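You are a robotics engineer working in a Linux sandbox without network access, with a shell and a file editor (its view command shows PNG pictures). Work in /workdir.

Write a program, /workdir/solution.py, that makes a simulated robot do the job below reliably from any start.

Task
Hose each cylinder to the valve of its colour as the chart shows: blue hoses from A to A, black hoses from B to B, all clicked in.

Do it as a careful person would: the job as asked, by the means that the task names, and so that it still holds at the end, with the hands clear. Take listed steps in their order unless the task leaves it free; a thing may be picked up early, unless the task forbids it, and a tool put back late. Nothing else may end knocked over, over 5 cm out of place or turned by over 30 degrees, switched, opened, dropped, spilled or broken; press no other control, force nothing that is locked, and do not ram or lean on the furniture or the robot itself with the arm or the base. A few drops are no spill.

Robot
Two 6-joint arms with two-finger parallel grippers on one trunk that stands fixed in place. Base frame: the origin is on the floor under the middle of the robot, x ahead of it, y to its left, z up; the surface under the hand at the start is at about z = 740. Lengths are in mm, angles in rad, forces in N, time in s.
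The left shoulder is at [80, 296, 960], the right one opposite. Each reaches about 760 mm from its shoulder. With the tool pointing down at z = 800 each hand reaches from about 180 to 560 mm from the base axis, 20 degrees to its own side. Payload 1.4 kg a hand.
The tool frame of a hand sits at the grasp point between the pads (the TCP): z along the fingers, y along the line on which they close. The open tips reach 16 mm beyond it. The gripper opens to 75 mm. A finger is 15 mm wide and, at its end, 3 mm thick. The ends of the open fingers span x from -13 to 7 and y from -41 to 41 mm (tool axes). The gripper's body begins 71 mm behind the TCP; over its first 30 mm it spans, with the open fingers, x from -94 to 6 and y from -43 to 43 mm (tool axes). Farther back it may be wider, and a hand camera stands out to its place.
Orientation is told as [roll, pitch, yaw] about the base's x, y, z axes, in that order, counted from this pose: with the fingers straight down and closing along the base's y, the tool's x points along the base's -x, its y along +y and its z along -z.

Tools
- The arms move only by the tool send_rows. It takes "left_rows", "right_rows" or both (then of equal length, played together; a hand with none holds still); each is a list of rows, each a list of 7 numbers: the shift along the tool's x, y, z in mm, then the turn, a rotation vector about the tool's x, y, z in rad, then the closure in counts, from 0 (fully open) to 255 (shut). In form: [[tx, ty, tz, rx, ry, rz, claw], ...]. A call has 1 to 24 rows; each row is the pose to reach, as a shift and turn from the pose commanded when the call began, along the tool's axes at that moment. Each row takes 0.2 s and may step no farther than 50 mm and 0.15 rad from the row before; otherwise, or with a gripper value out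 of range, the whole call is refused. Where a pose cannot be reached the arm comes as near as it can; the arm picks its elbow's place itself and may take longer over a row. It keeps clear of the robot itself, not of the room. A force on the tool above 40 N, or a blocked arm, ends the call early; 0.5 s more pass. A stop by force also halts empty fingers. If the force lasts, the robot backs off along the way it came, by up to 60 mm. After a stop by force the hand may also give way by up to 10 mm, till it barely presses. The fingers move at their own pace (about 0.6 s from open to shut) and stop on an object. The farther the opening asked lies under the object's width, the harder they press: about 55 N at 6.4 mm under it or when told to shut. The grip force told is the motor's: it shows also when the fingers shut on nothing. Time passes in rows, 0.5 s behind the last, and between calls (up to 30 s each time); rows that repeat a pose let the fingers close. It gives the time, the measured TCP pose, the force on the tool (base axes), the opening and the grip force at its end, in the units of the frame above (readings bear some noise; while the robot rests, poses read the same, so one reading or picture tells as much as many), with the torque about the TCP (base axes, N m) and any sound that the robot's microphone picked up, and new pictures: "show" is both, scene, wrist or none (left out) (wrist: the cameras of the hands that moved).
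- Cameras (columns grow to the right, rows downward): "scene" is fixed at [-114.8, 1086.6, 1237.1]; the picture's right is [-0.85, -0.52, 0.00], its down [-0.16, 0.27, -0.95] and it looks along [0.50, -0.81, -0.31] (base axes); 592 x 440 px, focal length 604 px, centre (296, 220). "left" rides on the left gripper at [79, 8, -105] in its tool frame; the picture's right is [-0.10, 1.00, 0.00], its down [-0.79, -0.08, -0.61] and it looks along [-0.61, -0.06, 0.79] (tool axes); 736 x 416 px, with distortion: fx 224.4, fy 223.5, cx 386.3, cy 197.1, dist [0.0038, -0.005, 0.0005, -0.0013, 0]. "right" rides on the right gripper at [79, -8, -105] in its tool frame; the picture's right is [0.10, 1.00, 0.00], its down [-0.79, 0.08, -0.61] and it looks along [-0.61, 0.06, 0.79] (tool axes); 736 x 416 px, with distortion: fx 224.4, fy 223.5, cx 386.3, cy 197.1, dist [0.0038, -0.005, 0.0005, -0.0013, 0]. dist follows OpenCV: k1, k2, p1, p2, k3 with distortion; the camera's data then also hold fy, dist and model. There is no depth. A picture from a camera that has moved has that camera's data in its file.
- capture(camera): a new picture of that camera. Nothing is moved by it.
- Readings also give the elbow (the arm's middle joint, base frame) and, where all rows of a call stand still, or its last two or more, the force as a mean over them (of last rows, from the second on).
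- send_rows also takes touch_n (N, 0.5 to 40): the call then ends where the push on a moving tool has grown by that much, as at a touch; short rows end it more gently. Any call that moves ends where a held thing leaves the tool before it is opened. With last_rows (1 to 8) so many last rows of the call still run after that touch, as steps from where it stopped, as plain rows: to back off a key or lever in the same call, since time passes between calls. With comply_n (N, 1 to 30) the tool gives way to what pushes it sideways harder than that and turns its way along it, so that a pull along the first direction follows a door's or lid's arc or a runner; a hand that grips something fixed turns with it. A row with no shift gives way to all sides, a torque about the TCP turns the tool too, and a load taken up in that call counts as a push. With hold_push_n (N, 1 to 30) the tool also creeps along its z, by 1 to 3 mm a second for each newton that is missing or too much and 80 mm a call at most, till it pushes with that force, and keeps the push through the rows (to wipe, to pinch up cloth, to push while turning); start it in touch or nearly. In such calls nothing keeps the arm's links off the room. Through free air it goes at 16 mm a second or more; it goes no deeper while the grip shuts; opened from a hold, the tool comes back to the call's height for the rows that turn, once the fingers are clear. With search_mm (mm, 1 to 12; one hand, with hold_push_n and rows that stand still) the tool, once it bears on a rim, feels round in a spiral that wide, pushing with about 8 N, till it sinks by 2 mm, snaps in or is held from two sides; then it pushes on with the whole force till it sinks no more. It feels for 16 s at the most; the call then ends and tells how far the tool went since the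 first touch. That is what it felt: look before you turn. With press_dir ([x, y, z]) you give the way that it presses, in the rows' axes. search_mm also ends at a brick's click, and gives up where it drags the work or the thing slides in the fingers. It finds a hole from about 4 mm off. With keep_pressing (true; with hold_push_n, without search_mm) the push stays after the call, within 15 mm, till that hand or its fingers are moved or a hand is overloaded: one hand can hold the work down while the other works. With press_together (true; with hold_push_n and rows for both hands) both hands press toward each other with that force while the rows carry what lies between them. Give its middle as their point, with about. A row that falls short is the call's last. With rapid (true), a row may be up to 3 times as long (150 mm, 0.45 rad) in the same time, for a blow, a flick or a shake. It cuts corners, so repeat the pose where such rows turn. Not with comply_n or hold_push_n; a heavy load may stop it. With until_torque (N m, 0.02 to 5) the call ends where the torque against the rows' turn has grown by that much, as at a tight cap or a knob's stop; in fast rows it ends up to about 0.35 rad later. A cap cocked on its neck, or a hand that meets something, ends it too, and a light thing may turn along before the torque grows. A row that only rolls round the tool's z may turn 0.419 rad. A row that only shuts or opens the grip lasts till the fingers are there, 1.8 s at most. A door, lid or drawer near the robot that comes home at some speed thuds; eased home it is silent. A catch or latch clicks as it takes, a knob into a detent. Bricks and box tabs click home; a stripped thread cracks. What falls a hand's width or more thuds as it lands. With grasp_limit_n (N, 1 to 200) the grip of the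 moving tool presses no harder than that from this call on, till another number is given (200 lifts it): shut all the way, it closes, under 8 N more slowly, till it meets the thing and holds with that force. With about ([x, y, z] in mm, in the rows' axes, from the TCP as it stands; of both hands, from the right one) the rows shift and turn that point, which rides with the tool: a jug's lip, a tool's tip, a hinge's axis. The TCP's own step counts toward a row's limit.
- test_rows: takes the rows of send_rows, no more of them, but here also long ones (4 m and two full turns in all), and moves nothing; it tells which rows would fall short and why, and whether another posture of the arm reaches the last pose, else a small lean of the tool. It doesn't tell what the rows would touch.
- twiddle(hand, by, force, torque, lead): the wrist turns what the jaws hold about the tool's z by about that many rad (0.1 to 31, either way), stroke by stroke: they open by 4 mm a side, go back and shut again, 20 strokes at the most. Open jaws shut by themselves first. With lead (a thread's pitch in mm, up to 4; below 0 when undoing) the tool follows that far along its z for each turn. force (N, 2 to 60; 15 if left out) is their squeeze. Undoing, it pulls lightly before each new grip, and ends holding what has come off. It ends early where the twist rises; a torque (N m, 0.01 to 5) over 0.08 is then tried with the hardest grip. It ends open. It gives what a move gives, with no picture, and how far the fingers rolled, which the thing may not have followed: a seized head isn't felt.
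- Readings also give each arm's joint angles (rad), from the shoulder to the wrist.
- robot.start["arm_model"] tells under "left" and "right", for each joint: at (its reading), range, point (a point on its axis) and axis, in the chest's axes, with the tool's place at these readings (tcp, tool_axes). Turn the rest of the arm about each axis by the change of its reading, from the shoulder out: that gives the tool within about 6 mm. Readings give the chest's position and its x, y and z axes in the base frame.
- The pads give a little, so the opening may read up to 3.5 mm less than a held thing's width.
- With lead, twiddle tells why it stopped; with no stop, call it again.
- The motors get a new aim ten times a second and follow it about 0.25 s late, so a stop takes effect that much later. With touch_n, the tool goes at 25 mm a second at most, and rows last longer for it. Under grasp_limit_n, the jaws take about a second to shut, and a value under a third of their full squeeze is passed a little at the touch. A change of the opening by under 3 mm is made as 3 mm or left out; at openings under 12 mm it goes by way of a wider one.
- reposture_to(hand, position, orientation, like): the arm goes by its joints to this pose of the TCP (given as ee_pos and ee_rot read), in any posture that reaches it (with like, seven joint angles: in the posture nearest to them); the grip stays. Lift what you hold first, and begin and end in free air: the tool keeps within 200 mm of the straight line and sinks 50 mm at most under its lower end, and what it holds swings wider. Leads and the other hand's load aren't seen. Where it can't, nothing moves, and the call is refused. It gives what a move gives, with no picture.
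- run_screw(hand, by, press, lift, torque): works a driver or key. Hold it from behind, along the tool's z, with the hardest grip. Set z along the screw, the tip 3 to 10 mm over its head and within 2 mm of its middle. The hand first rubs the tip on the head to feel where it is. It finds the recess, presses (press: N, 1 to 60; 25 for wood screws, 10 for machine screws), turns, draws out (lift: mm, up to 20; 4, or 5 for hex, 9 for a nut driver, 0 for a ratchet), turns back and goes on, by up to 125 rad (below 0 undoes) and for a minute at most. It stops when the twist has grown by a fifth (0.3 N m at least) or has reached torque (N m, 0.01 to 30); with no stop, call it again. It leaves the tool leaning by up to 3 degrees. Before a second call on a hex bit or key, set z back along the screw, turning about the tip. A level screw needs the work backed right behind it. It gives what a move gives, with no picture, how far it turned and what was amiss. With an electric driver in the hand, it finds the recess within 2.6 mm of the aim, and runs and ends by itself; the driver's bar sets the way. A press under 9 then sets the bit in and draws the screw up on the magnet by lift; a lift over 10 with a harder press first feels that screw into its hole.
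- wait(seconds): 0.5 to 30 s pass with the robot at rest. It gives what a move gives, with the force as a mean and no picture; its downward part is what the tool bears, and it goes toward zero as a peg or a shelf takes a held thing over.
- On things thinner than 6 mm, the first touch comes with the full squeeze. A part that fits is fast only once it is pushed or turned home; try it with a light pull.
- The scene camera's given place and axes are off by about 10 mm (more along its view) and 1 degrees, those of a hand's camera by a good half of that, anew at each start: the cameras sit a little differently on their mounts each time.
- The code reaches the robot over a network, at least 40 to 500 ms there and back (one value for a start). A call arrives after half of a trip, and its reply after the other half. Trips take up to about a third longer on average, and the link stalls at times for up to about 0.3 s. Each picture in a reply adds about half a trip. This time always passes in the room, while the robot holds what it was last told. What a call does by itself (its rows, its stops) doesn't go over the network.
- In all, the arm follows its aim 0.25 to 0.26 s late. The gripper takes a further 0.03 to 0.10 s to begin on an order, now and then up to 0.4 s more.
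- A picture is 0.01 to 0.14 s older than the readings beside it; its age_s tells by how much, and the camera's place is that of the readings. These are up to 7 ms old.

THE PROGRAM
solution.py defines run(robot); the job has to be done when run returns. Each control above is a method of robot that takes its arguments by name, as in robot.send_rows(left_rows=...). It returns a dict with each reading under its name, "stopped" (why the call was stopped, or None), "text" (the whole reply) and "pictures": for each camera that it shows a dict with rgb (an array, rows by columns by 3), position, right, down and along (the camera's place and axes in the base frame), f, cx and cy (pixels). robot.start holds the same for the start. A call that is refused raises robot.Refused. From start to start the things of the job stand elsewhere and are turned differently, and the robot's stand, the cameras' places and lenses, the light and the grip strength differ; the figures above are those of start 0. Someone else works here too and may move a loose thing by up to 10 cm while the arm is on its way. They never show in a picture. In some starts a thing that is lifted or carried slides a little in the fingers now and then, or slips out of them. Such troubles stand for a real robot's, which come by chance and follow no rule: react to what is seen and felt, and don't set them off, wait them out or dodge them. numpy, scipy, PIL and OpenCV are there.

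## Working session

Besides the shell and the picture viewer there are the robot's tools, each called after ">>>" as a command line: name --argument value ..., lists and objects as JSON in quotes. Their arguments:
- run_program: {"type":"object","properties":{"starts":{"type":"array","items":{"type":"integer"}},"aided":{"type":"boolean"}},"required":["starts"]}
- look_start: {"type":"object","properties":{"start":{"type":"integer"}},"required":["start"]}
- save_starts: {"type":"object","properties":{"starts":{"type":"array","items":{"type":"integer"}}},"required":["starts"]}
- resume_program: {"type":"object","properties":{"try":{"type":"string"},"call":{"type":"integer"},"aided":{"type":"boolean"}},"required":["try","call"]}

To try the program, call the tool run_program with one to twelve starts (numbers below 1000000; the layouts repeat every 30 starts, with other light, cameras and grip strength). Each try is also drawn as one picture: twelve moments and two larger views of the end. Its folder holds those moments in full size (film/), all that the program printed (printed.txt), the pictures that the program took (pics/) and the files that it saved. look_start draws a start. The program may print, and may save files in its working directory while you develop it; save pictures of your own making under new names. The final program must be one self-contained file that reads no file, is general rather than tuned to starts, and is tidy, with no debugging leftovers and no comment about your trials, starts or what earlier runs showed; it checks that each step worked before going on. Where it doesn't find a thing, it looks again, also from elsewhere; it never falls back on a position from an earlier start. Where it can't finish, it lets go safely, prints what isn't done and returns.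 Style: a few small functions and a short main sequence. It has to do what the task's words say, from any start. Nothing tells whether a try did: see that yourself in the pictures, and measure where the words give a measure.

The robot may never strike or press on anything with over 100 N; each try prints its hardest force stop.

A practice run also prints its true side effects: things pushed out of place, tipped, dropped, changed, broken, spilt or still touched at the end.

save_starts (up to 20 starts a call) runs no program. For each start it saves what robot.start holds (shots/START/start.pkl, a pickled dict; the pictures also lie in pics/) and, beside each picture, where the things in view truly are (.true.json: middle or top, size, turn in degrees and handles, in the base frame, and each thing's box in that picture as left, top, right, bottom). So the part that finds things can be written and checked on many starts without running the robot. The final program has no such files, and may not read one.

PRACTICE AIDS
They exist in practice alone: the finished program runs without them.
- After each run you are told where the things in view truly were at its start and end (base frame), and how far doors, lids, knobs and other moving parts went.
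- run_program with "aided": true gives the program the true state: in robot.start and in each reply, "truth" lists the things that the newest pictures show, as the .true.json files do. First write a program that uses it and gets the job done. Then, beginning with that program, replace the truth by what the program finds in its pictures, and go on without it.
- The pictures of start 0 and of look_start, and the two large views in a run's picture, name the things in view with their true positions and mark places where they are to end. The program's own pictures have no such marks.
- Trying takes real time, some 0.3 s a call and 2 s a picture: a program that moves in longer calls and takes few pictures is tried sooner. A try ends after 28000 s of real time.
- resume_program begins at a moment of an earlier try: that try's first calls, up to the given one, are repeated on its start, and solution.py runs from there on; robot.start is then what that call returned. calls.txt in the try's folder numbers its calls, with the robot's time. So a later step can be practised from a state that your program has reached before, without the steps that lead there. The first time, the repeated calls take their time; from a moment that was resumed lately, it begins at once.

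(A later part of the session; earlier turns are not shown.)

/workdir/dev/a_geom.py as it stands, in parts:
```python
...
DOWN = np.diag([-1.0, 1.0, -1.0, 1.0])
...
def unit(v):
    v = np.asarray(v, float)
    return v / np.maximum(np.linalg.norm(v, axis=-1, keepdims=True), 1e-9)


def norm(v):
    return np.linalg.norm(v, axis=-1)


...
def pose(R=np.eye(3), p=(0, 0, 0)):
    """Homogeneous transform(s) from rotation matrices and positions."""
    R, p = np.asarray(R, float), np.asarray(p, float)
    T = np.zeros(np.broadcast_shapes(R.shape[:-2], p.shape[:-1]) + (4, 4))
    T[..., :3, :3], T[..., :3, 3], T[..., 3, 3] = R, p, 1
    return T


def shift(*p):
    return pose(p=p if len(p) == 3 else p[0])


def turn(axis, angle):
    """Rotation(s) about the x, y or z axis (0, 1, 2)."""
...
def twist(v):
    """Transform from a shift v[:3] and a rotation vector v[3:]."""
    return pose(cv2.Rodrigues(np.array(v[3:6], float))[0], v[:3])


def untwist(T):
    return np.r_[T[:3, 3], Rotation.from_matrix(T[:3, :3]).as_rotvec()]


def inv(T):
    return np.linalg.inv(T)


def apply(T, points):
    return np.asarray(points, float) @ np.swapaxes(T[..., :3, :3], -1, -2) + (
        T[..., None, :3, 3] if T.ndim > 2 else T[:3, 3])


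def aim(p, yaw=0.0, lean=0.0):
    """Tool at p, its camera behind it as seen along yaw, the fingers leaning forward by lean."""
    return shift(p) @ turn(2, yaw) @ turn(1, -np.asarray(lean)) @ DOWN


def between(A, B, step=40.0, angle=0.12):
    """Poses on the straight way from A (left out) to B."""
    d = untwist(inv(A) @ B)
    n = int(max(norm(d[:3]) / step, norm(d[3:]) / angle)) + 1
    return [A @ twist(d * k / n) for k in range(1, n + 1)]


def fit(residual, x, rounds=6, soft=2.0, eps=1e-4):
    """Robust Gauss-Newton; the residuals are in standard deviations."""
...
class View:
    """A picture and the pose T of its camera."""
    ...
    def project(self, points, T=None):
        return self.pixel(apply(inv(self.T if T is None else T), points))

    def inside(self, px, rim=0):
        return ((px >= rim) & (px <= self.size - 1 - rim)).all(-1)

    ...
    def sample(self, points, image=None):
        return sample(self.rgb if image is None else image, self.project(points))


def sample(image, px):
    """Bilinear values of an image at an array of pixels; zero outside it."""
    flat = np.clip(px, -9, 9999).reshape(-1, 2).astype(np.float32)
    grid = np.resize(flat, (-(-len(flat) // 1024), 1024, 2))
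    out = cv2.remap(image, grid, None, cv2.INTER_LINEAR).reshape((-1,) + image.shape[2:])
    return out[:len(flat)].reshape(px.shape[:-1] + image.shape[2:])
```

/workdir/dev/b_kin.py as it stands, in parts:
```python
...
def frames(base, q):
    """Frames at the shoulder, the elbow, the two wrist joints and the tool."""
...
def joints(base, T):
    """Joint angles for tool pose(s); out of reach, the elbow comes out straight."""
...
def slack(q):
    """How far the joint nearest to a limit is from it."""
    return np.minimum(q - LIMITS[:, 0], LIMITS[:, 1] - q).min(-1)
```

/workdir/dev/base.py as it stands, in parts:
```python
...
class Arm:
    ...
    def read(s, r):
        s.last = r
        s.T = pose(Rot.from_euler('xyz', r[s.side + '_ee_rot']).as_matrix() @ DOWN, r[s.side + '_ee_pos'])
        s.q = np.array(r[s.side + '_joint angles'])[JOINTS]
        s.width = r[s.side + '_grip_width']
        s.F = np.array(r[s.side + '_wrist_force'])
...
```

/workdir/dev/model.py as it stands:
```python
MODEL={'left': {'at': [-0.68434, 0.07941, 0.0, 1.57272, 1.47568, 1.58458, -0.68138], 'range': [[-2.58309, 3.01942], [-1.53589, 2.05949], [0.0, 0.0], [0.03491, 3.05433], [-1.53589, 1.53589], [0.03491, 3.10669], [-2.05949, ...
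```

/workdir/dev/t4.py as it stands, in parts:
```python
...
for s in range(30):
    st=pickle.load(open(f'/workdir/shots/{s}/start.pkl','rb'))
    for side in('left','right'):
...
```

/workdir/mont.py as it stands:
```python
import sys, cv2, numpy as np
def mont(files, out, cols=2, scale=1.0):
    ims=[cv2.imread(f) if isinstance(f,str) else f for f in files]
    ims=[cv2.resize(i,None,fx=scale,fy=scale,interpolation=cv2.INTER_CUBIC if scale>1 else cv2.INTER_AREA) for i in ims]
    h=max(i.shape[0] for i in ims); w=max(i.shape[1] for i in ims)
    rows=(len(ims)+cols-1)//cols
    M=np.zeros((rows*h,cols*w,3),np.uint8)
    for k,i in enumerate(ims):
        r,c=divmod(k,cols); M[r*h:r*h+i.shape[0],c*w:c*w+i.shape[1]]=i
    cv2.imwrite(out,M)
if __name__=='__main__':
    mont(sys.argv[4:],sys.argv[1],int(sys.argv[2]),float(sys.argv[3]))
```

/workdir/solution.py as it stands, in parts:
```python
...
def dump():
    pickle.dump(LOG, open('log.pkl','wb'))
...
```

```bash
cd /workdir/dev; cat > c_arm.py <<'E'


class Arm:
    """One arm; poses are true ones, as far as the calibration knows them."""

    def __init__(self, robot, side):
        self.robot, self.side = robot, side
        self.sign = 1 if side == "left" else -1
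        self.base = np.array(robot.start["arm_model"][side]["point"][0]) * [1, 1, 0] + robot.start["chest position"]
        self.error = np.zeros(12)  # six joint offsets, then the camera's shift and turn on its mount
        self.claw = 0
        self.note(robot.start)
        self.command = self.read
        picture = robot.start["pictures"][side]
        axes = Rotation.from_matrix(np.transpose([picture[k] for k in ("right", "down", "along")]))
        self.mount = inv(self.read) @ pose(axes.as_matrix(), picture["position"])

    def note(self, reply):
        self.reply = reply
        axes = Rotation.from_euler("xyz", reply[self.side + "_ee_rot"]).as_matrix()
        self.read = pose(axes, reply[self.side + "_ee_pos"]) @ DOWN
        self.q = joints(self.base, self.read)
        self.width = reply[self.side + "_grip_width"]
        self.force = np.array(reply[self.side + "_wrist_force"])

    def tool_at(self, q, error=None):
        error = self.error if error is None else error
        return frames(self.base, q + error[:6])[-1]

    def eye(self, error=None):
        """The camera's pose in the tool frame."""
        return twist((self.error if error is None else error)[6:]) @ self.mount

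    @property
    def tool(self):
        return self.tool_at(self.q)

    def joints_for(self, T):
        return joints(self.base, T) - self.error[:6]

    def as_read(self, T):
        return frames(self.base, self.joints_for(T))[-1]

    def view(self, reply=None):
        reply = reply or self.robot.capture(camera=self.side)
        view = View(reply["pictures"][self.side], self.tool @ self.eye())
        view.arm, view.q, view.width = self, self.q, self.width
        return view

    def play(self, poses, **options):
        """Sends poses (as the readings count them); tells whether the call was stopped."""
        for k in range(0, len(poses), 24):
            part = poses[k:k + 24]
            rows = [[*map(float, untwist(inv(self.command) @ T)), self.claw] for T in part]
            self.note(self.robot.send_rows(**{self.side + "_rows": rows}, **options))
            off = untwist(inv(part[-1]) @ self.read)
            lost = self.reply["stopped"] or norm(off[:3]) > 15 or norm(off[3:]) > 0.06
            self.command = self.read if lost else part[-1]
            if self.reply["stopped"]:
                return True
        return False

    def move(self, *goals, step=40.0, angle=0.12, **options):
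        """Straight moves through the goals."""
        poses = [self.command]
        for T in goals:
            poses += between(poses[-1], self.as_read(T), step, angle)
        return self.play(poses[1:] + poses[-1:], **options)

    def swing(self, goal, **options):
        """A move along which all joints turn evenly."""
        a, b = joints(self.base, self.command), self.joints_for(goal)
        fine = frames(self.base, np.linspace(a, b, 400))[-1]
        poses = [fine[0]]
        for T in fine:
            d = untwist(inv(poses[-1]) @ T)
            if norm(d[:3]) > 35 or norm(d[3:]) > 0.12:
                poses.append(T)
        return self.play(poses[1:] + [fine[-1]] * 2, **options)

    def settle(self, goal, within=0.7, tries=4):
        """Takes out what the soft joints leave between the goal and the tool."""
        for _ in range(tries):
            miss = untwist(inv(self.tool) @ goal)
            if norm(miss[:3]) < within and norm(miss[3:]) < 0.02:
                break
            target = self.command @ twist(miss)
            self.play(between(self.command, target) + [target])

    def open(self, width):
        self.claw = int(np.clip(round(255 * (1 - width / 75)), 0, 255))
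        self.play([self.command] * 2)
E
cat > d_plate.py <<'E'


# ---------------------------------------------------------------- the plate and the calibration

# Ports in the plate's frame (x away from the robot, y to its left, z = 0 on the white tops):
# for each of three rows valve A, valve B, cylinder A, cylinder B.
PORTS = np.array([[x, y, 0.0] for x in (-56, 0, 56) for y in (119, 67, -21, -116)])
PORT_IS_A = np.arange(12) % 2 == 0
TABLE_Z, PORT_HEIGHT = 740.0, 38.0


def plane(half, step):
    g = np.arange(-int(half / step), int(half / step) + 1) * step
    return np.stack([*np.meshgrid(g, g, indexing="ij"), np.zeros((len(g), len(g)))], -1)


def ring_response(red, step):
    """Correlation of a top view with a port's ring on its white ground."""
    r = norm(plane(11.5, step))
    mask = (r <= 11.5).astype(np.float32)
    ring = np.clip((r - 8.5) / max(step, 1.0) + 0.5, 0, 1)
    ring = (ring - ring[r <= 11.5].mean()) * mask

    def smear(image, kernel):
        return cv2.filter2D(image, -1, kernel.astype(np.float32), borderType=cv2.BORDER_REPLICATE)
    spread = smear(red * red, mask) - smear(red, mask) ** 2 / mask.sum()
    return smear(red, ring / np.linalg.norm(ring)) / np.sqrt(np.maximum(spread, 0) + 144 * mask.sum())


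def spot_ports(view):
    """Pairs ports with rings of the picture, knowing only that the plate lies crosswise on the table."""
    grid = plane(330, 1.0) + [450, 30, TABLE_Z + PORT_HEIGHT]
    top = view.sample(grid)
    score = ring_response(top[..., 0], 1.0)
    peaks = (score == cv2.dilate(score, np.ones((15, 15)))) & (score > 0.6)
    colour = cv2.blur(top, (11, 11))[peaks]
    found, model = grid[peaks] @ [1, 1j, 0], PORTS @ [1, 1j, 0]
    unlike = PORT_IS_A[:, None] != (colour[:, 2] > 1.5 * colour[:, 0] + 10)
    pairs = np.argwhere(~unlike)
    best, best_gaps = 0, np.full((12, 1), 99)
    for a, i in pairs:
        for b, j in pairs[pairs[:, 0] > a]:
            k = (found[j] - found[i]) / (model[b] - model[a])
            if 0.8 < abs(k) < 1.25 and abs(np.angle(k)) < 0.7:
                gaps = abs((found[i] + k * (model - model[a]))[:, None] - found) + 99 * unlike
                votes = np.maximum(0, 1 - (gaps.min(1) / 10) ** 2).sum()
                if votes > best:
                    best, best_gaps = votes, gaps
    ports = np.flatnonzero(best_gaps.min(1) < 10)
    return ports, view.project(grid[peaks][best_gaps.argmin(1)[ports]]) if len(ports) else None


def trace_ports(view, T, reach=4.0, step=0.4):
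    """Exact pixels of the free ports, sought near where a camera at T (plate frame) would see them."""
    patch, k = plane(11.5 + reach, step), int(reach / step)
    ports, pixels = [], []
    for i, port in enumerate(PORTS):
        px = view.project(patch + port, T)
        if unit(T[:3, 3] - port)[2] < 0.2 or not view.inside(px).all():
            continue
        red = sample(view.rgb[..., 0], px)
        white, n = np.percentile(red, 75), len(patch) // 2
        s = ring_response(np.clip(red, 0.45 * white, white), step)[n - k:n + k + 1, n - k:n + k + 1]
        a, b = np.unravel_index(s.argmax(), s.shape)
        if s[a, b] > 0.8 and 0 < min(a, b) and max(a, b) < 2 * k:
            off = [peak_offset(*s[a - 1:a + 2, b]) + a - k, peak_offset(*s[a, b - 1:b + 2]) + b - k, 0]
            ports.append(i)
            pixels.append(view.project(port + step * np.array(off), T))
    return np.array(ports, int), np.array(pixels).reshape(-1, 2)


def peak_offset(a, b, c):
    return (c - a) / (2 * (2 * b - a - c) + 1e-9)


def camera_from_ports(view, T, ports, pixels, mm=20.0, rad=0.1):
    """The camera's pose (plate frame) that fits the pixels, within about mm and rad of T."""
    def residual(x):
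        return np.r_[(view.project(PORTS[ports], T @ twist(x)) - pixels).ravel() / 0.12, x[:3] / mm, x[3:] / rad]
    return T @ twist(fit(residual, np.zeros(6)))


class Plate:
    def __init__(self, arms):
        self.arms, self.sightings = arms, []
        self.place = np.array([450.0, 30.0, TABLE_Z + PORT_HEIGHT, 0.0])

    @property
    def T(self):
        return shift(self.place[:3]) @ turn(2, self.place[3])

    def sight(self, view):
        """Finds the whole plate in a picture and keeps the camera's pose for the calibration."""
        ports, pixels = spot_ports(view)
        if len(ports) < 7 or len(set(ports // 4)) < 3:
            return False
        T = inv(self.T) @ view.T
        for _ in range(3):
            T = camera_from_ports(view, T, ports, pixels, 200, 0.5)
            ports, pixels = trace_ports(view, T)
            if len(ports) < 7:
                return False
        self.sightings.append((view.arm, view.q, T))
        return True

    def calibrate(self):
        """Fits the plate's place, the joints' offsets and the cameras' mounts to all sightings."""
        spread = np.r_[0.02, 0.015, 0.02, 0.04, 0.03, 0.05, 4, 4, 4, 0.01, 0.01, 0.01]

        def residual(x):
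            out = [[(x[2] - TABLE_Z - PORT_HEIGHT) / 0.5]]
            for arm, error in zip(self.arms, x[4:].reshape(2, 12)):
                out.append(error / spread)
                mine = [s for s in self.sightings if s[0] is arm]
                if mine:
                    seen = shift(x[:3]) @ turn(2, x[3]) @ np.array([s[2] for s in mine])
                    D = inv(seen) @ arm.tool_at(np.array([s[1] for s in mine]), error) @ arm.eye(error)
                    out += [D[:, :3, 3].ravel() / 0.8, D[:, [2, 0, 1], [1, 2, 0]].ravel() / 0.0035]
            return np.concatenate(out)
        x = fit(residual, np.r_[self.place, self.arms[0].error, self.arms[1].error])
        self.place, self.arms[0].error, self.arms[1].error = x[:4], x[4:16], x[16:]
        dbg('calib',len(self.sightings),x[:4],np.sqrt(np.mean(residual(x)**2)),*[np.r_[np.degrees(a.error[:6]),a.error[6:9],np.degrees(a.error[9:])].round(1) for a in self.arms])


def park(arm):
    arm.swing(aim([240, arm.sign * 440, 970], arm.sign * 0.4))


def learn_plate(arms):
    plate = Plate(arms)
    for arm in arms:
        park(arm)
    for arm in arms:
        s = arm.sign
        for p, yaw, lean in (([370, s * 100, 960], 0, 0), ([400, s * 150, 950], -s * 0.5, 0.1), ([350, s * 40, 940], 0, 0.2)):
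            arm.swing(aim(p, yaw, lean))
            if plate.sight(arm.view()):
                plate.calibrate()
                break
        for yaw, lean, back in ((-1.5, 0.3, 40), (-0.6, 0.45, 60), (0.2, 0.3, 30), (0.9, 0.1, 20), (-0.9, -0.3, 40), (0, -0.2, 50)):
            T = over_plate(arm, plate, s * yaw, lean, back)
            if T is not None:
                arm.swing(T)
                dbg(arm.side,T[:3,3],plate.sight(arm.view()))
        plate.calibrate()
        park(arm)
    return plate


def over_plate(arm, plate, yaw, lean, back):
    """A reachable pose of this yaw and lean whose camera has the ports in the open part of its picture."""
    spots = np.stack(np.meshgrid(np.arange(-220, 40, 15), np.arange(-240, 241, 15), [110, 140, 170, 200]), -1)
    T = aim(apply(plate.T, spots.reshape(-1, 3)), yaw, lean)
    c = apply(inv(T @ arm.eye()) @ plate.T, PORTS)
    seen = in_the_open(c).sum(1)
    body = apply(inv(plate.T) @ T, [[-94, 0, -71], [-44, 0, -240], [79, 0, -105]])
    ok = (slack(arm.joints_for(T)) > 0.1) & (body[..., 0].max(1) < 110) & (body[..., 2].min(1) > 100)
    score = np.where(ok, seen - norm(c).mean(1) / 100, -99)
    return T[score.argmax()] if ok.any() and seen[score.argmax()] >= 9 else None


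def in_the_open(c):
    """Whether points (camera axes) show in the part of a hand's picture that the gripper leaves free."""
    x, y = c[..., 0] / np.maximum(c[..., 2], 1), c[..., 1] / np.maximum(c[..., 2], 1)
    return (c[..., 2] > 40) & (abs(x) < 1.35) & (y > -0.75) & (y < np.maximum(-0.2, (abs(x) - 0.65) * 0.9))
E
cat > z_dev.py <<'E'


import pickle, time, traceback
np.set_printoptions(precision=3, suppress=True, linewidth=220)
LOG=[]; NOTES=[]; REC=[None]
def dbg(*a):
    r=REC[0]
    NOTES.append(('[%d %.0fs] '%(r.n,r.t) if r else '')+' '.join(str(round(x,2)) if isinstance(x,float) else str(x) for x in a))
def keep(tag,**k): LOG.append(dict(tag=tag,n=REC[0].n if REC[0] else 0,**k))
class Rec:
    def __init__(s,robot):
        s.r=robot; s.n=0; s.t=0; s.start=dict(robot.start); s.Refused=robot.Refused; s.truth=s.start.get('truth')
        s.start.setdefault('arm_model',MODEL)
        LOG.append(s.slim(s.start,'start',{}))
    def slim(s,r,name,kw):
        d={k:v for k,v in r.items()}; d['call']=name; d['n']=s.n; d['kw']=kw
        if 'pictures' in d: d['pictures']={c:{**p,'rgb':cv2.imencode('.png',p['rgb'])[1]} for c,p in d['pictures'].items()}
        return d
    def __getattr__(s,name):
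        def f(**kw):
            r=getattr(s.r,name)(**kw); s.n+=1; s.t=r.get('t',s.t)
            if r.get('truth'): s.truth=r['truth']
            LOG.append(s.slim(r,name,kw))
            extra=[l for l in r['text'].split('\n') if not l.startswith(('left','right','chest','t:'))]
            if extra and name!='capture': dbg('  >>',' | '.join(extra)[:300])
            return r
        return f
_run=run
def run(robot):
    REC[0]=Rec(robot); t0=time.process_time()
    try: _run(REC[0])
    except Exception: NOTES.append(traceback.format_exc()); print(traceback.format_exc()[-300:])
    finally:
        NOTES.append('cpu %.0f'%(time.process_time()-t0))
        pickle.dump(LOG,open('log.pkl','wb')); open('notes.txt','w').write('\n'.join(NOTES)+'\n')
E
cat > view.py <<'E'
import pickle, cv2, numpy as np, sys, glob
sys.path.insert(0,'/workdir')
from mont import mont
np.set_printoptions(precision=3, suppress=True, linewidth=220)
def load(d):
    L=pickle.load(open(f'/workdir/runs/{d}/log.pkl','rb'))
    for r in L:
        for p in r.get('pictures',{}).values():
            if p['rgb'].ndim!=3: p['rgb']=cv2.imdecode(p['rgb'],1)
    return L
def shots(d):
    out=[]
    for r in load(d):
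        for c,p in r.get('pictures',{}).items():
            out.append((c,p,r))
    return out
def bgr(p): return np.ascontiguousarray(p['rgb'][:,:,::-1])
def dbg(*a): print(*a)
def keep(*a,**k): pass
E
cat > e4.py <<'E'
def state(plate):
    return dict(place=plate.place.copy(),err=[a.error.copy() for a in plate.arms],mount=[a.mount for a in plate.arms],q=[a.q for a in plate.arms],w=[a.width for a in plate.arms])
def look_from(arm,cam,target,up):
    z=unit(np.array(target)-cam); x=unit(np.cross(up,z)); y=np.cross(z,x)
    return pose(np.array([x,y,z]).T,cam)@turn(0,-0.42)@inv(arm.eye())
def run(robot):
    L,R=arms=[Arm(robot,s) for s in('left','right')]
    plate=learn_plate(arms)
    for w in (75,30,0):
        L.open(w); keep('own',st=state(plate)); L.view()
    R.open(75)
    c=np.array([360,60,900.])
    for yaw,lean,w in ((0,0,14),(0,0,75),(-0.7,0,14),(-1.5,0,14),(-1.5,0,75),(0,0.8,14)):
        L.swing(aim(c,yaw,lean)); L.open(w)
        for dz in (0,50):
            R.swing(aim(c+[0,-130,-45+dz],1.57,0.6-dz/200))
            L.note(R.reply)
            keep('side',st=state(plate)); R.view()
        R.swing(aim(c+[0,-250,0],1.57,0.6))
E
cat > build.sh <<'E'
#!/bin/sh
cd /workdir/dev; cat "$@" model.py z_dev.py > ../solution.py; python3 -m py_compile ../solution.py; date
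E
chmod +x build.sh; ./build.sh a_geom.py b_kin.py c_arm.py d_plate.py e4.py
```

```text
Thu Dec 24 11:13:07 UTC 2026
```

>>> run_program --starts '[2]'

```text
start 2: the program ran to its end; ended at 136 s after 77 calls; force stops 0; side effects: none; picture: runs/006_start2/film.png
truly, at the start (base frame, mm): blue air hose middle [237.0, 303.0, 744.0]; blue hose plug middle [238.0, 199.0, 746.0], turned 18.0 degrees; blue hose plug middle [297.0, 218.0, 746.0], turned 18.0 degrees; blue air hose middle [401.0, 349.0, 744.0]; blue hose plug middle [366.0, 252.0, 746.0], turned -3.0 degrees; blue hose plug middle [428.0, 249.0, 746.0], turned -3.0 degrees; blue air hose middle [547.0, 326.0, 744.0]; blue hose plug middle [520.0, 227.0, 746.0], turned 2.0 degrees; blue hose plug middle [582.0, 229.0, 746.0], turned 2.0 degrees; black air hose middle [238.0, -300.0, 744.0]; black hose plug middle [237.0, -196.0, 746.0], turned -17.0 degrees; black hose plug middle [296.0, -214.0, 747.0], turned -17.0 degrees; black air hose middle [345.0, -395.0, 744.0]; black hose plug middle [293.0, -306.0, 746.0], turned 13.0 degrees; black hose plug middle [354.0, -292.0, 746.0], turned 13.0 degrees; black air hose middle [473.0, -432.0, 744.0]
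truly, at the end (base frame, mm): blue air hose middle [237.0, 303.0, 744.0]; blue hose plug middle [238.0, 199.0, 746.0], turned 18.0 degrees; blue hose plug middle [297.0, 218.0, 746.0], turned 18.0 degrees; blue air hose middle [401.0, 349.0, 744.0]; blue hose plug middle [366.0, 252.0, 746.0], turned -3.0 degrees; blue hose plug middle [428.0, 249.0, 746.0], turned -3.0 degrees; blue air hose middle [547.0, 326.0, 744.0]; blue hose plug middle [520.0, 227.0, 746.0], turned 2.0 degrees; blue hose plug middle [582.0, 229.0, 746.0], turned 2.0 degrees; black air hose middle [238.0, -300.0, 744.0]; black hose plug middle [237.0, -196.0, 746.0], turned -17.0 degrees; black hose plug middle [296.0, -214.0, 747.0], turned -17.0 degrees; black air hose middle [345.0, -395.0, 744.0]; black hose plug middle [293.0, -306.0, 746.0], turned 13.0 degrees; black hose plug middle [354.0, -292.0, 746.0], turned 13.0 degrees; black air hose middle [473.0, -432.0, 744.0]
```

```bash
cd /workdir/dev; cat ../runs/006_start2/notes.txt | cut -c1-330; python3 - <<'E'
from view import *
S=shots('006_start2')[-15:]
mont([bgr(p)[20:300,200:560] for c,p,r in S],'../v/a.png',5,1)
E
```

```text
[4 10s] calib 1 [383.277 -23.51  778.041  -0.032] 0.3 [-0.   1.   1.  -0.5  0.5  0.  -0.  -0.   2.9 -0.  -0.  -0. ] [0. 0. 0. 0. 0. 0. 0. 0. 0. 0. 0. 0.]
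[6 15s] left [181.214  72.902 918.041] True
[8 19s] left [424.874 185.283 918.041] True
[10 22s] left [355.928 -97.686 918.041] True
[12 26s] left [315.202  38.665 978.041] True
[14 29s] left [379.424 171.708 918.041] True
[14 29s] calib 6 [393.649 -23.481 778.039   0.003] 0.83 [  0.   -0.1   1.    0.9   0.6   1.7 -10.2  -3.5  10.8   0.1  -0.1  -0. ] [0. 0. 0. 0. 0. 0. 0. 0. 0. 0. 0. 0.]
[17 37s] calib 7 [398.057 -19.062 778.016   0.017] 0.83 [  0.8  -0.1   1.    0.9   0.6   1.8 -10.2  -3.6  10.8   0.1  -0.1  -0. ] [ 1.3 -0.6 -0.3  0.6 -0.9 -1.9  2.1  1.4 -1.4  0.2 -0.2  0. ]
[19 42s] right [403.056 -18.978 948.016] True
[21 45s] right [ 436.603 -228.44   918.016] True
[23 49s] right [372.046  40.507 918.016] True
[25 53s] right [328.321 -35.243 978.016] True
[27 56s] right [ 390.595 -169.21   888.016] True
[27 56s] calib 12 [397.883 -19.187 778.076   0.016] 0.89 [  0.7  -0.1   1.    0.9   0.6   1.8 -10.2  -3.6  10.8   0.1  -0.1  -0. ] [ 1.2  0.2 -0.1 -0.3 -1.1 -1.7  6.1  1.6 -7.6 -0.  -0.   0. ]
cpu 6
```

View /workdir/v/a.png

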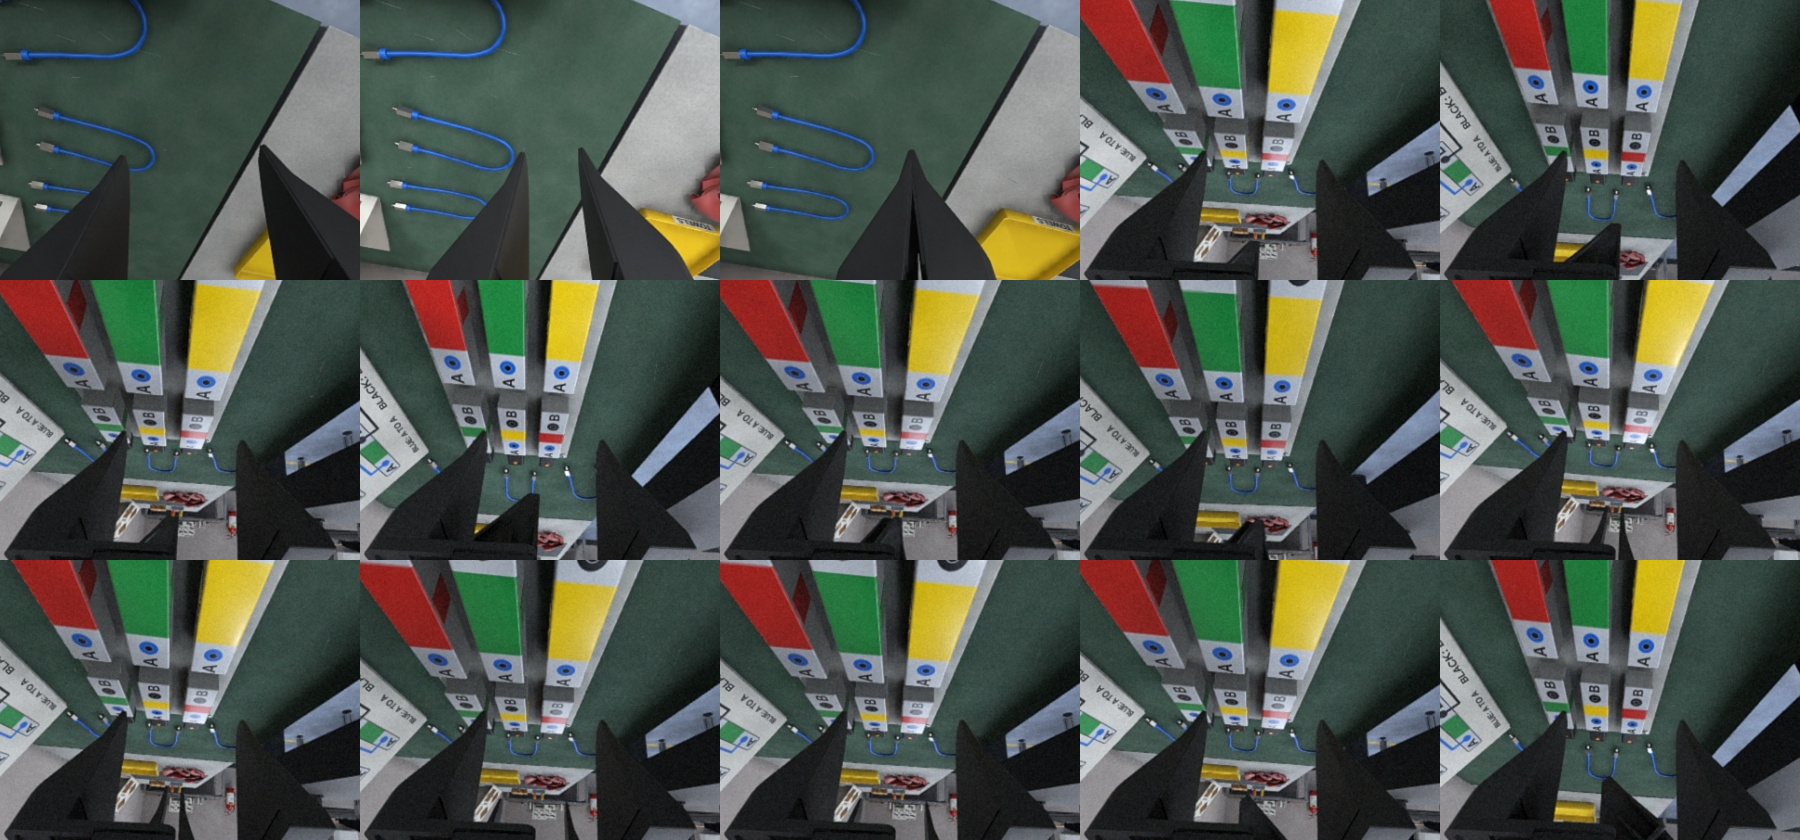

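```bash
cd /workdir/dev; cat > e5.py <<'E'
def state(plate):
    return dict(place=plate.place.copy(),err=[a.error.copy() for a in plate.arms],mount=[a.mount for a in plate.arms],q=[a.q for a in plate.arms],w=[a.width for a in plate.arms])
def run(robot):
    L,R=arms=[Arm(robot,s) for s in('left','right')]
    plate=learn_plate(arms)
    keep('cal',st=state(plate))
    c=np.array([330,40,900.])
    L.swing(aim(c,0,0)); L.open(14)
    R.swing(aim(c+[0,-200,100],1.57,1.3))
    for yaw,lean,w in ((0,0,14),(0,0.8,14),(-0.8,0,14),(-1.5,0,14),(-1.5,0,40)):
        L.swing(aim(c,yaw,lean)); L.open(w)
        for dx in (0,):
            R.swing(aim(c+[dx,-75,65],1.57,1.3))
            L.note(R.reply)
            keep('side',st=state(plate)); R.view()
        R.swing(aim(c+[0,-200,100],1.57,1.3))
E
./build.sh a_geom.py b_kin.py c_arm.py d_plate.py e5.py
```

```text
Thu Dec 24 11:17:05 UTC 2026
```

>>> run_program --starts '[10]'

```text
start 10: the program ran to its end; ended at 90 s after 56 calls; force stops 0; side effects: none; picture: runs/007_start10/film.png
truly, at the start (base frame, mm): blue air hose middle [322.0, 320.0, 744.0]; blue hose plug middle [266.0, 234.0, 746.0], turned -15.0 degrees; blue hose plug middle [325.0, 217.0, 746.0], turned -15.0 degrees; blue air hose middle [419.0, 368.0, 744.0]; blue hose plug middle [365.0, 281.0, 746.0], turned -14.0 degrees; blue hose plug middle [425.0, 265.0, 746.0], turned -14.0 degrees; blue air hose middle [586.0, 302.0, 744.0]; blue hose plug middle [510.0, 232.0, 746.0], turned -30.0 degrees; blue hose plug middle [563.0, 201.0, 746.0], turned -30.0 degrees; black air hose middle [226.0, -376.0, 744.0]; black hose plug middle [247.0, -275.0, 746.0], turned -29.0 degrees; black hose plug middle [301.0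, -306.0, 746.0], turned -29.0 degrees; black air hose middle [358.0, -360.0, 744.0]; black hose plug middle [377.0, -258.0, 746.0], turned -28.0 degrees; black hose plug middle [431.0, -287.0, 746.0], turned -28.0 degrees; black air hose middle [479.0, -379.0, 744.0]
truly, at the end (base frame, mm): blue air hose middle [322.0, 320.0, 744.0]; blue hose plug middle [266.0, 234.0, 746.0], turned -15.0 degrees; blue hose plug middle [325.0, 217.0, 746.0], turned -15.0 degrees; blue air hose middle [419.0, 368.0, 744.0]; blue hose plug middle [365.0, 281.0, 746.0], turned -14.0 degrees; blue hose plug middle [425.0, 265.0, 746.0], turned -14.0 degrees; blue air hose middle [586.0, 302.0, 744.0]; blue hose plug middle [510.0, 232.0, 746.0], turned -30.0 degrees; blue hose plug middle [563.0, 201.0, 746.0], turned -30.0 degrees; black air hose middle [226.0, -376.0, 744.0]; black hose plug middle [247.0, -275.0, 746.0], turned -29.0 degrees; black hose plug middle [301.0, -306.0, 746.0], turned -29.0 degrees; black air hose middle [358.0, -360.0, 744.0]; black hose plug middle [377.0, -258.0, 746.0], turned -28.0 degrees; black hose plug middle [431.0, -287.0, 746.0], turned -28.0 degrees; black air hose middle [479.0, -379.0, 744.0]
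```

```bash
cd /workdir/dev; grep -v True ../runs/007_start10/notes.txt | cut -c1-330 | tail -5; cat >> view.py <<'E'
class Rb: pass
def make_arms(G,L,st):
    rb=Rb(); rb.start=dict(L[0]); arms=[G['Arm'](rb,s) for s in('left','right')]
    for a,e,m in zip(arms,st['err'],st['mount']): a.error=e; a.mount=m
    return arms
E
cat > t6.py <<'E'
from view import *
for f in 'a_geom b_kin c_arm d_plate'.split(): exec(open(f+'.py').read())
L=load('007_start10'); ims=[]
for k,r in enumerate(L):
    if r.get('tag')=='side':
        st=r['st']; A,B=make_arms(globals(),L,st); A.q,B.q=st['q']; v=B.view(L[k+1])
        x,z=np.meshgrid(np.arange(110,-110,-.3),np.arange(-150,40,.3))
        if len(ims)<3: P=np.stack([x,x*0-7,z],-1)
        else: P=np.stack([x*0,x,z],-1)
        im=v.sample(apply(A.tool,P)); im=(255*(im/255)**0.6).astype(np.uint8)[:,:,::-1].copy()
        for a in range(-100,101,10):
            for b in range(-150,40,10): cv2.circle(im,(int((110-a)/.3),int((b+150)/.3)),3 if a==b==0 else 1,(0,255,255),-1)
        ims.append(im)
mont([ims[0],ims[1],ims[3]],'../v/a.png',3,0.9)
E
python3 t6.py
```

```text
[4 9s] calib 1 [398.164 -21.56  778.013   0.027] 0.08 [-0.   0.2  0.1 -0.7 -0.1  0.   0.   0.   0.9  0.  -0.  -0. ] [0. 0. 0. 0. 0. 0. 0. 0. 0. 0. 0. 0.]
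[14 25s] calib 6 [401.258 -23.001 778.029  -0.001] 0.73 [ 0.   0.1  0.6 -0.7  0.2 -1.7 -7.3 -4.1 -0.2  0.4 -0.2  0.1] [0. 0. 0. 0. 0. 0. 0. 0. 0. 0. 0. 0.]
[17 31s] calib 7 [400.796 -23.377 778.053  -0.002] 0.72 [-0.1  0.1  0.6 -0.7  0.2 -1.7 -7.3 -4.1 -0.2  0.4 -0.2  0.1] [-0.8  0.6  0.5 -0.4  0.6 -0.4 -1.  -0.8  1.6 -0.1  0.1  0. ]
[27 46s] calib 12 [399.051 -25.452 778.103  -0.008] 0.79 [-0.4  0.1  0.5 -0.7  0.2 -1.6 -7.2 -4.2 -0.1  0.4 -0.2  0.1] [-0.4  0.3  0.1  0.6 -0.1 -1.  -1.2 -2.2  5.6 -0.8  0.3  0.1]
cpu 5
```

View /workdir/v/a.png

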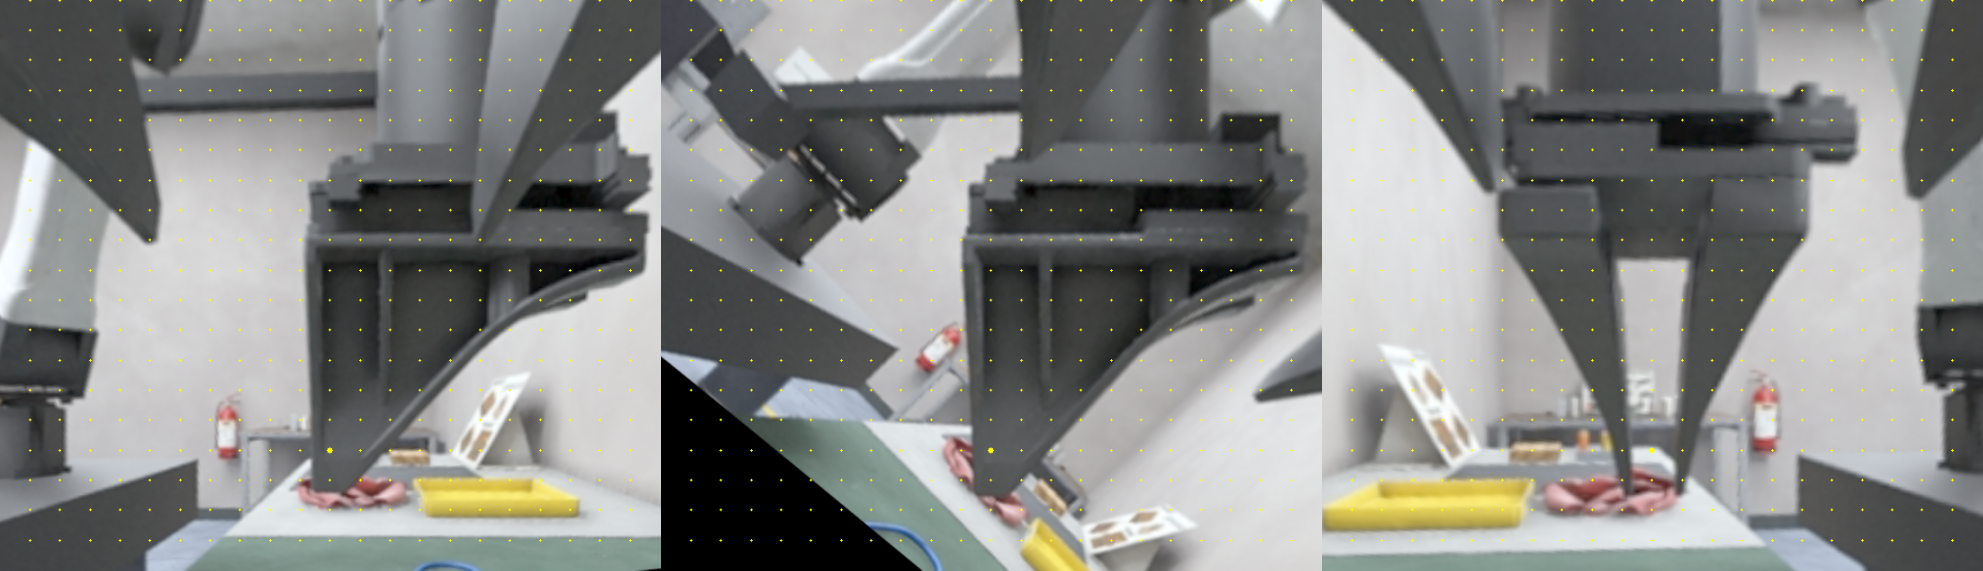

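```bash
cd /workdir/dev; cat > t7.py <<'E'
from view import *
import json
for f in 'a_geom b_kin c_arm d_plate'.split(): exec(open(f+'.py').read())
ims=[]
for s in range(30):
    st=pickle.load(open(f'/workdir/shots/{s}/start.pkl','rb')); rb=Rb(); rb.start=st
    arms=[Arm(rb,x) for x in('left','right')]; out=[]
    V=[a.view(st) for a in arms]; p=st['pictures']['scene']; V.append(View(p,pose(np.array([p['right'],p['down'],p['along']]).T,p['position'])))
    best=None
    for v in V:
        ports,px=spot_ports(v)
        if len(ports)>=6:
            P=v.hit(px,778)@[1,1j,0]; M=PORTS[ports]@[1,1j,0]; k=((P-P.mean())*np.conj(M-M.mean())).sum(); k/=abs(k); c=P.mean()-k*M.mean()
            out.append((len(ports),int(c.real),int(c.imag),int(np.degrees(np.angle(k)))))
    print(s,out)
    if s in(5,9,12,13,15,17,19,21,23,25,28,29,24,16,14):
        X,Y=np.meshgrid(np.arange(850,0,-2.5),np.arange(650,-600,-2.5),indexing='ij')
        im=V[2].sample(np.stack([X,Y,X*0+741],-1)).astype(np.uint8)[:,:,::-1].copy()
        for x in range(100,850,100):
            for y in range(-500,650,100): cv2.circle(im,(int((650-y)/2.5),int((850-x)/2.5)),2 if x==300 and y==0 else 1,(0,255,255),-1)
        cv2.putText(im,str(s),(5,20),0,0.7,(255,255,255)); ims.append(im)
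mont(ims[:15],'../v/a.png',4,0.95)
E
python3 t7.py
```

```text
0 [(8, 506, 11, -1), (9, 504, 63, 2), (12, 465, 91, 0)]
1 [(10, 439, -12, 2), (11, 461, -21, -1), (12, 448, -19, 0)]
2 [(12, 399, -41, -1), (12, 397, -22, 1), (11, 391, -25, 0)]
3 [(9, 438, -35, 0), (8, 423, -24, 4), (11, 475, -48, 0)]
4 [(9, 504, 33, 2), (12, 460, 0, 6), (8, 509, 38, 0)]
5 [(9, 516, 56, 0), (7, 509, 104, 0), (11, 500, 65, 0)]
6 [(11, 430, 30, -1), (7, 458, 24, 0), (8, 468, 36, 0)]
7 [(11, 420, -19, 4), (11, 389, -39, -4), (12, 422, -50, 1)]
8 [(11, 406, 80, 0), (10, 423, 95, -2), (9, 401, 59, 0)]
9 [(11, 524, -59, 0), (12, 488, 0, 1), (12, 490, -28, 0)]
10 [(11, 396, -16, 1), (11, 403, -15, 1), (12, 406, -32, 0)]
11 [(10, 429, -54, 2), (12, 401, -19, 3), (10, 394, -27, 0)]
12 [(7, 518, 146, -1), (12, 498, 113, 0)]
13 [(10, 525, 79, 4), (9, 520, 0, 0), (12, 508, 6, 0)]
14 [(12, 411, -46, 0), (9, 400, -25, -1), (10, 422, -39, -1)]
15 [(7, 503, -46, -2), (11, 491, -60, -1), (12, 503, -32, 0)]
16 [(12, 352, 92, -5), (10, 393, 62, -1), (12, 368, 93, 0)]
17 [(11, 474, 56, -3), (7, 469, -22, 1), (12, 496, 33, -1)]
18 [(11, 452, 64, -3), (9, 446, 68, 3), (8, 417, 85, 0)]
19 [(9, 509, -33, 0), (12, 517, -28, 0)]
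20 [(12, 401, -22, 0), (11, 397, -22, -3), (12, 387, -28, 0)]
21 [(7, 536, 57, 4), (7, 503, 135, -3), (10, 514, 118, -1)]
22 [(11, 443, 78, 0), (9, 448, 77, -1), (12, 456, 90, 0)]
23 [(8, 516, -109, -1), (7, 523, -66, -2), (7, 487, -97, 0)]
24 [(12, 405, 59, -2), (10, 411, 100, 0), (12, 405, 109, 0)]
25 [(9, 544, -86, 4), (9, 498, -60, 4), (10, 523, -83, 0)]
26 [(12, 467, 108, 3), (8, 456, 166, -3), (11, 449, 151, 0)]
27 [(10, 456, -53, 0), (11, 440, -2, 0), (10, 407, 21, 0)]
28 [(11, 503, 83, 1), (12, 510, 69, 1), (12, 519, 84, 0)]
29 [(11, 509, -42, 3), (7, 514, -16, 0), (12, 495, -23, 0)]
```

View /workdir/v/a.png

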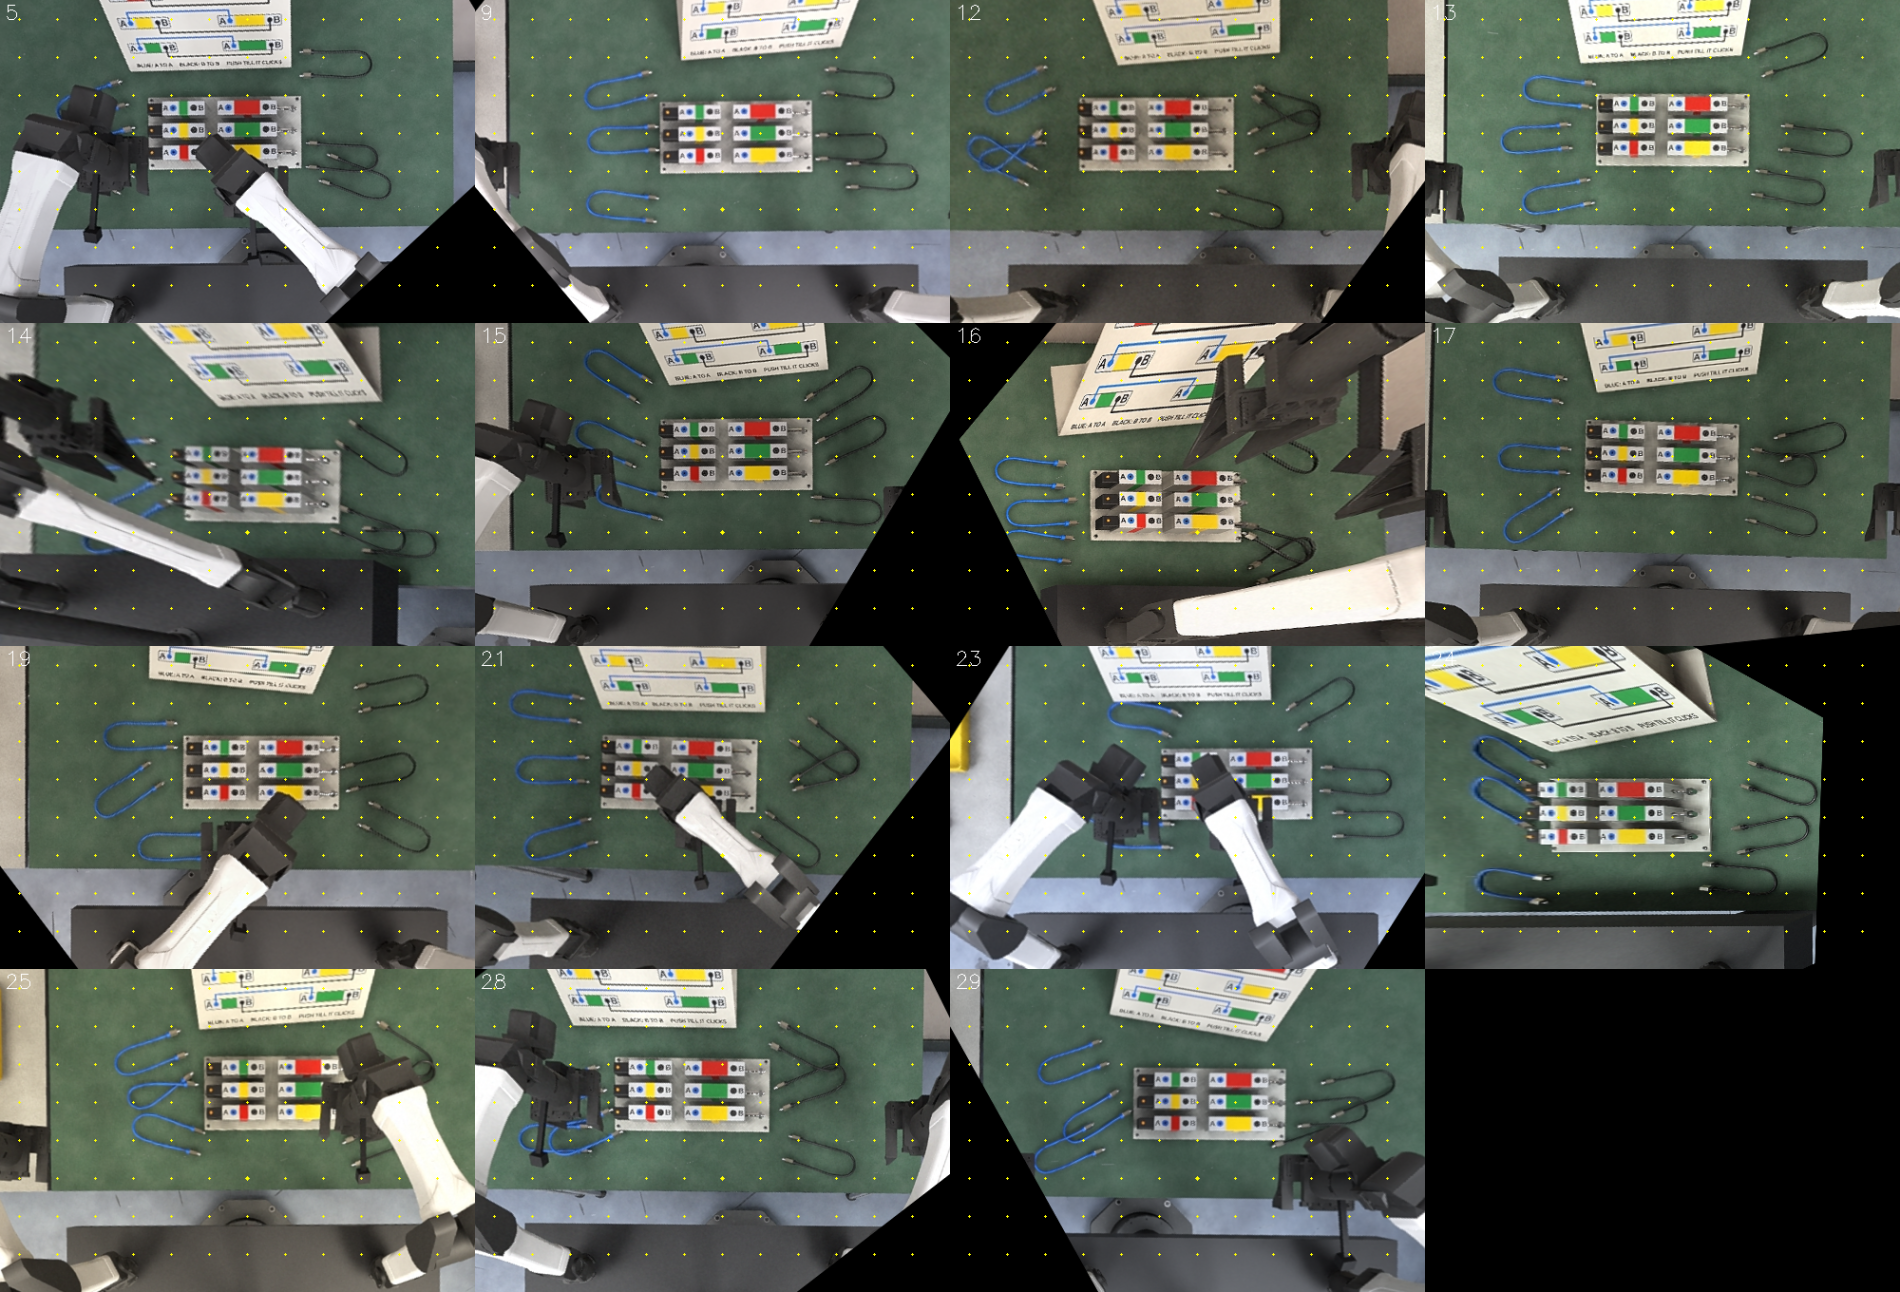

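```bash
cd /workdir/dev; cat > e6.py <<'E'
def state(plate):
    return dict(place=plate.place.copy(),err=[a.error.copy() for a in plate.arms],mount=[a.mount for a in plate.arms],q=[a.q for a in plate.arms],w=[a.width for a in plate.arms])
def things(robot,name): return [t for t in robot.truth if t['name']==name]
def tell(robot,col):
    for t in robot.truth:
        if t['name'].startswith(col) and t['centre'][2]>755: dbg('   T',t['name'],t['centre'],t.get('yaw'),t.get('tilt'),t.get('corners'),t.get('top_z'))
def run(robot):
    L,R=arms=[Arm(robot,s) for s in('left','right')]
    plate=learn_plate(arms)
    keep('cal',st=state(plate))
    for P,Q,col in((L,R,'blue'),(R,L,'black')):
        s=P.sign
        P.open(30); P.view()
        h=sorted(things(robot,col+' air hose'),key=lambda t:t['centre'][0])[1]
        C=np.array(h['corners']); C=C[np.argsort(-s*C[:,1])]; a=C[:2].mean(0); d=unit((C[2:].mean(0)-a)*[1,1,0]); a=a-d*1
        yaw=np.arctan2(d[1],d[0])+s*np.pi/2; a[2]=740+16
        P.swing(aim(a+[0,0,80],yaw)); P.move(aim(a+[0,0,15],yaw)); P.settle(aim(a+[0,0,15],yaw)); P.view()
        P.move(aim(a-[0,0,15],yaw),touch_n=5); dbg('touch',P.tool[:3,3],P.force)
        P.move(shift(0,0,1)@P.tool); P.open(0); dbg('width',P.width,P.tool[:3,3]); P.view()
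        P.move(aim(a+[0,0,230],yaw),step=25)
        c=np.array([plate.place[0]-135,0,0])
        P.move(aim(c+[0,s*70,970],0),step=25)
        for k in range(3):
            P.view(); tell(robot,col)
        robot.capture(camera='scene')
        for p,yaw,lean in (([0,-60,900],1.2,0.2),([0,-50,860],1.2,0.6),([0,-40,820],1.3,0.7)):
            Q.swing(aim(c+np.array(p)*[1,s,1],s*yaw,lean)); P.note(Q.reply); keep('look',st=state(plate)); Q.view(); tell(robot,col)
        robot.capture(camera='scene')
        park(Q)
        P.move(aim(a+[0,0,230],yaw*0),step=25); P.move(aim(a+[0,-s*40,120],0),aim(a+[0,s*40,10],0),step=25); P.open(40); P.move(aim(a+[0,s*40,150],0)); park(P)
E
./build.sh a_geom.py b_kin.py c_arm.py d_plate.py e6.py
```

```text
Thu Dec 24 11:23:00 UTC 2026
```

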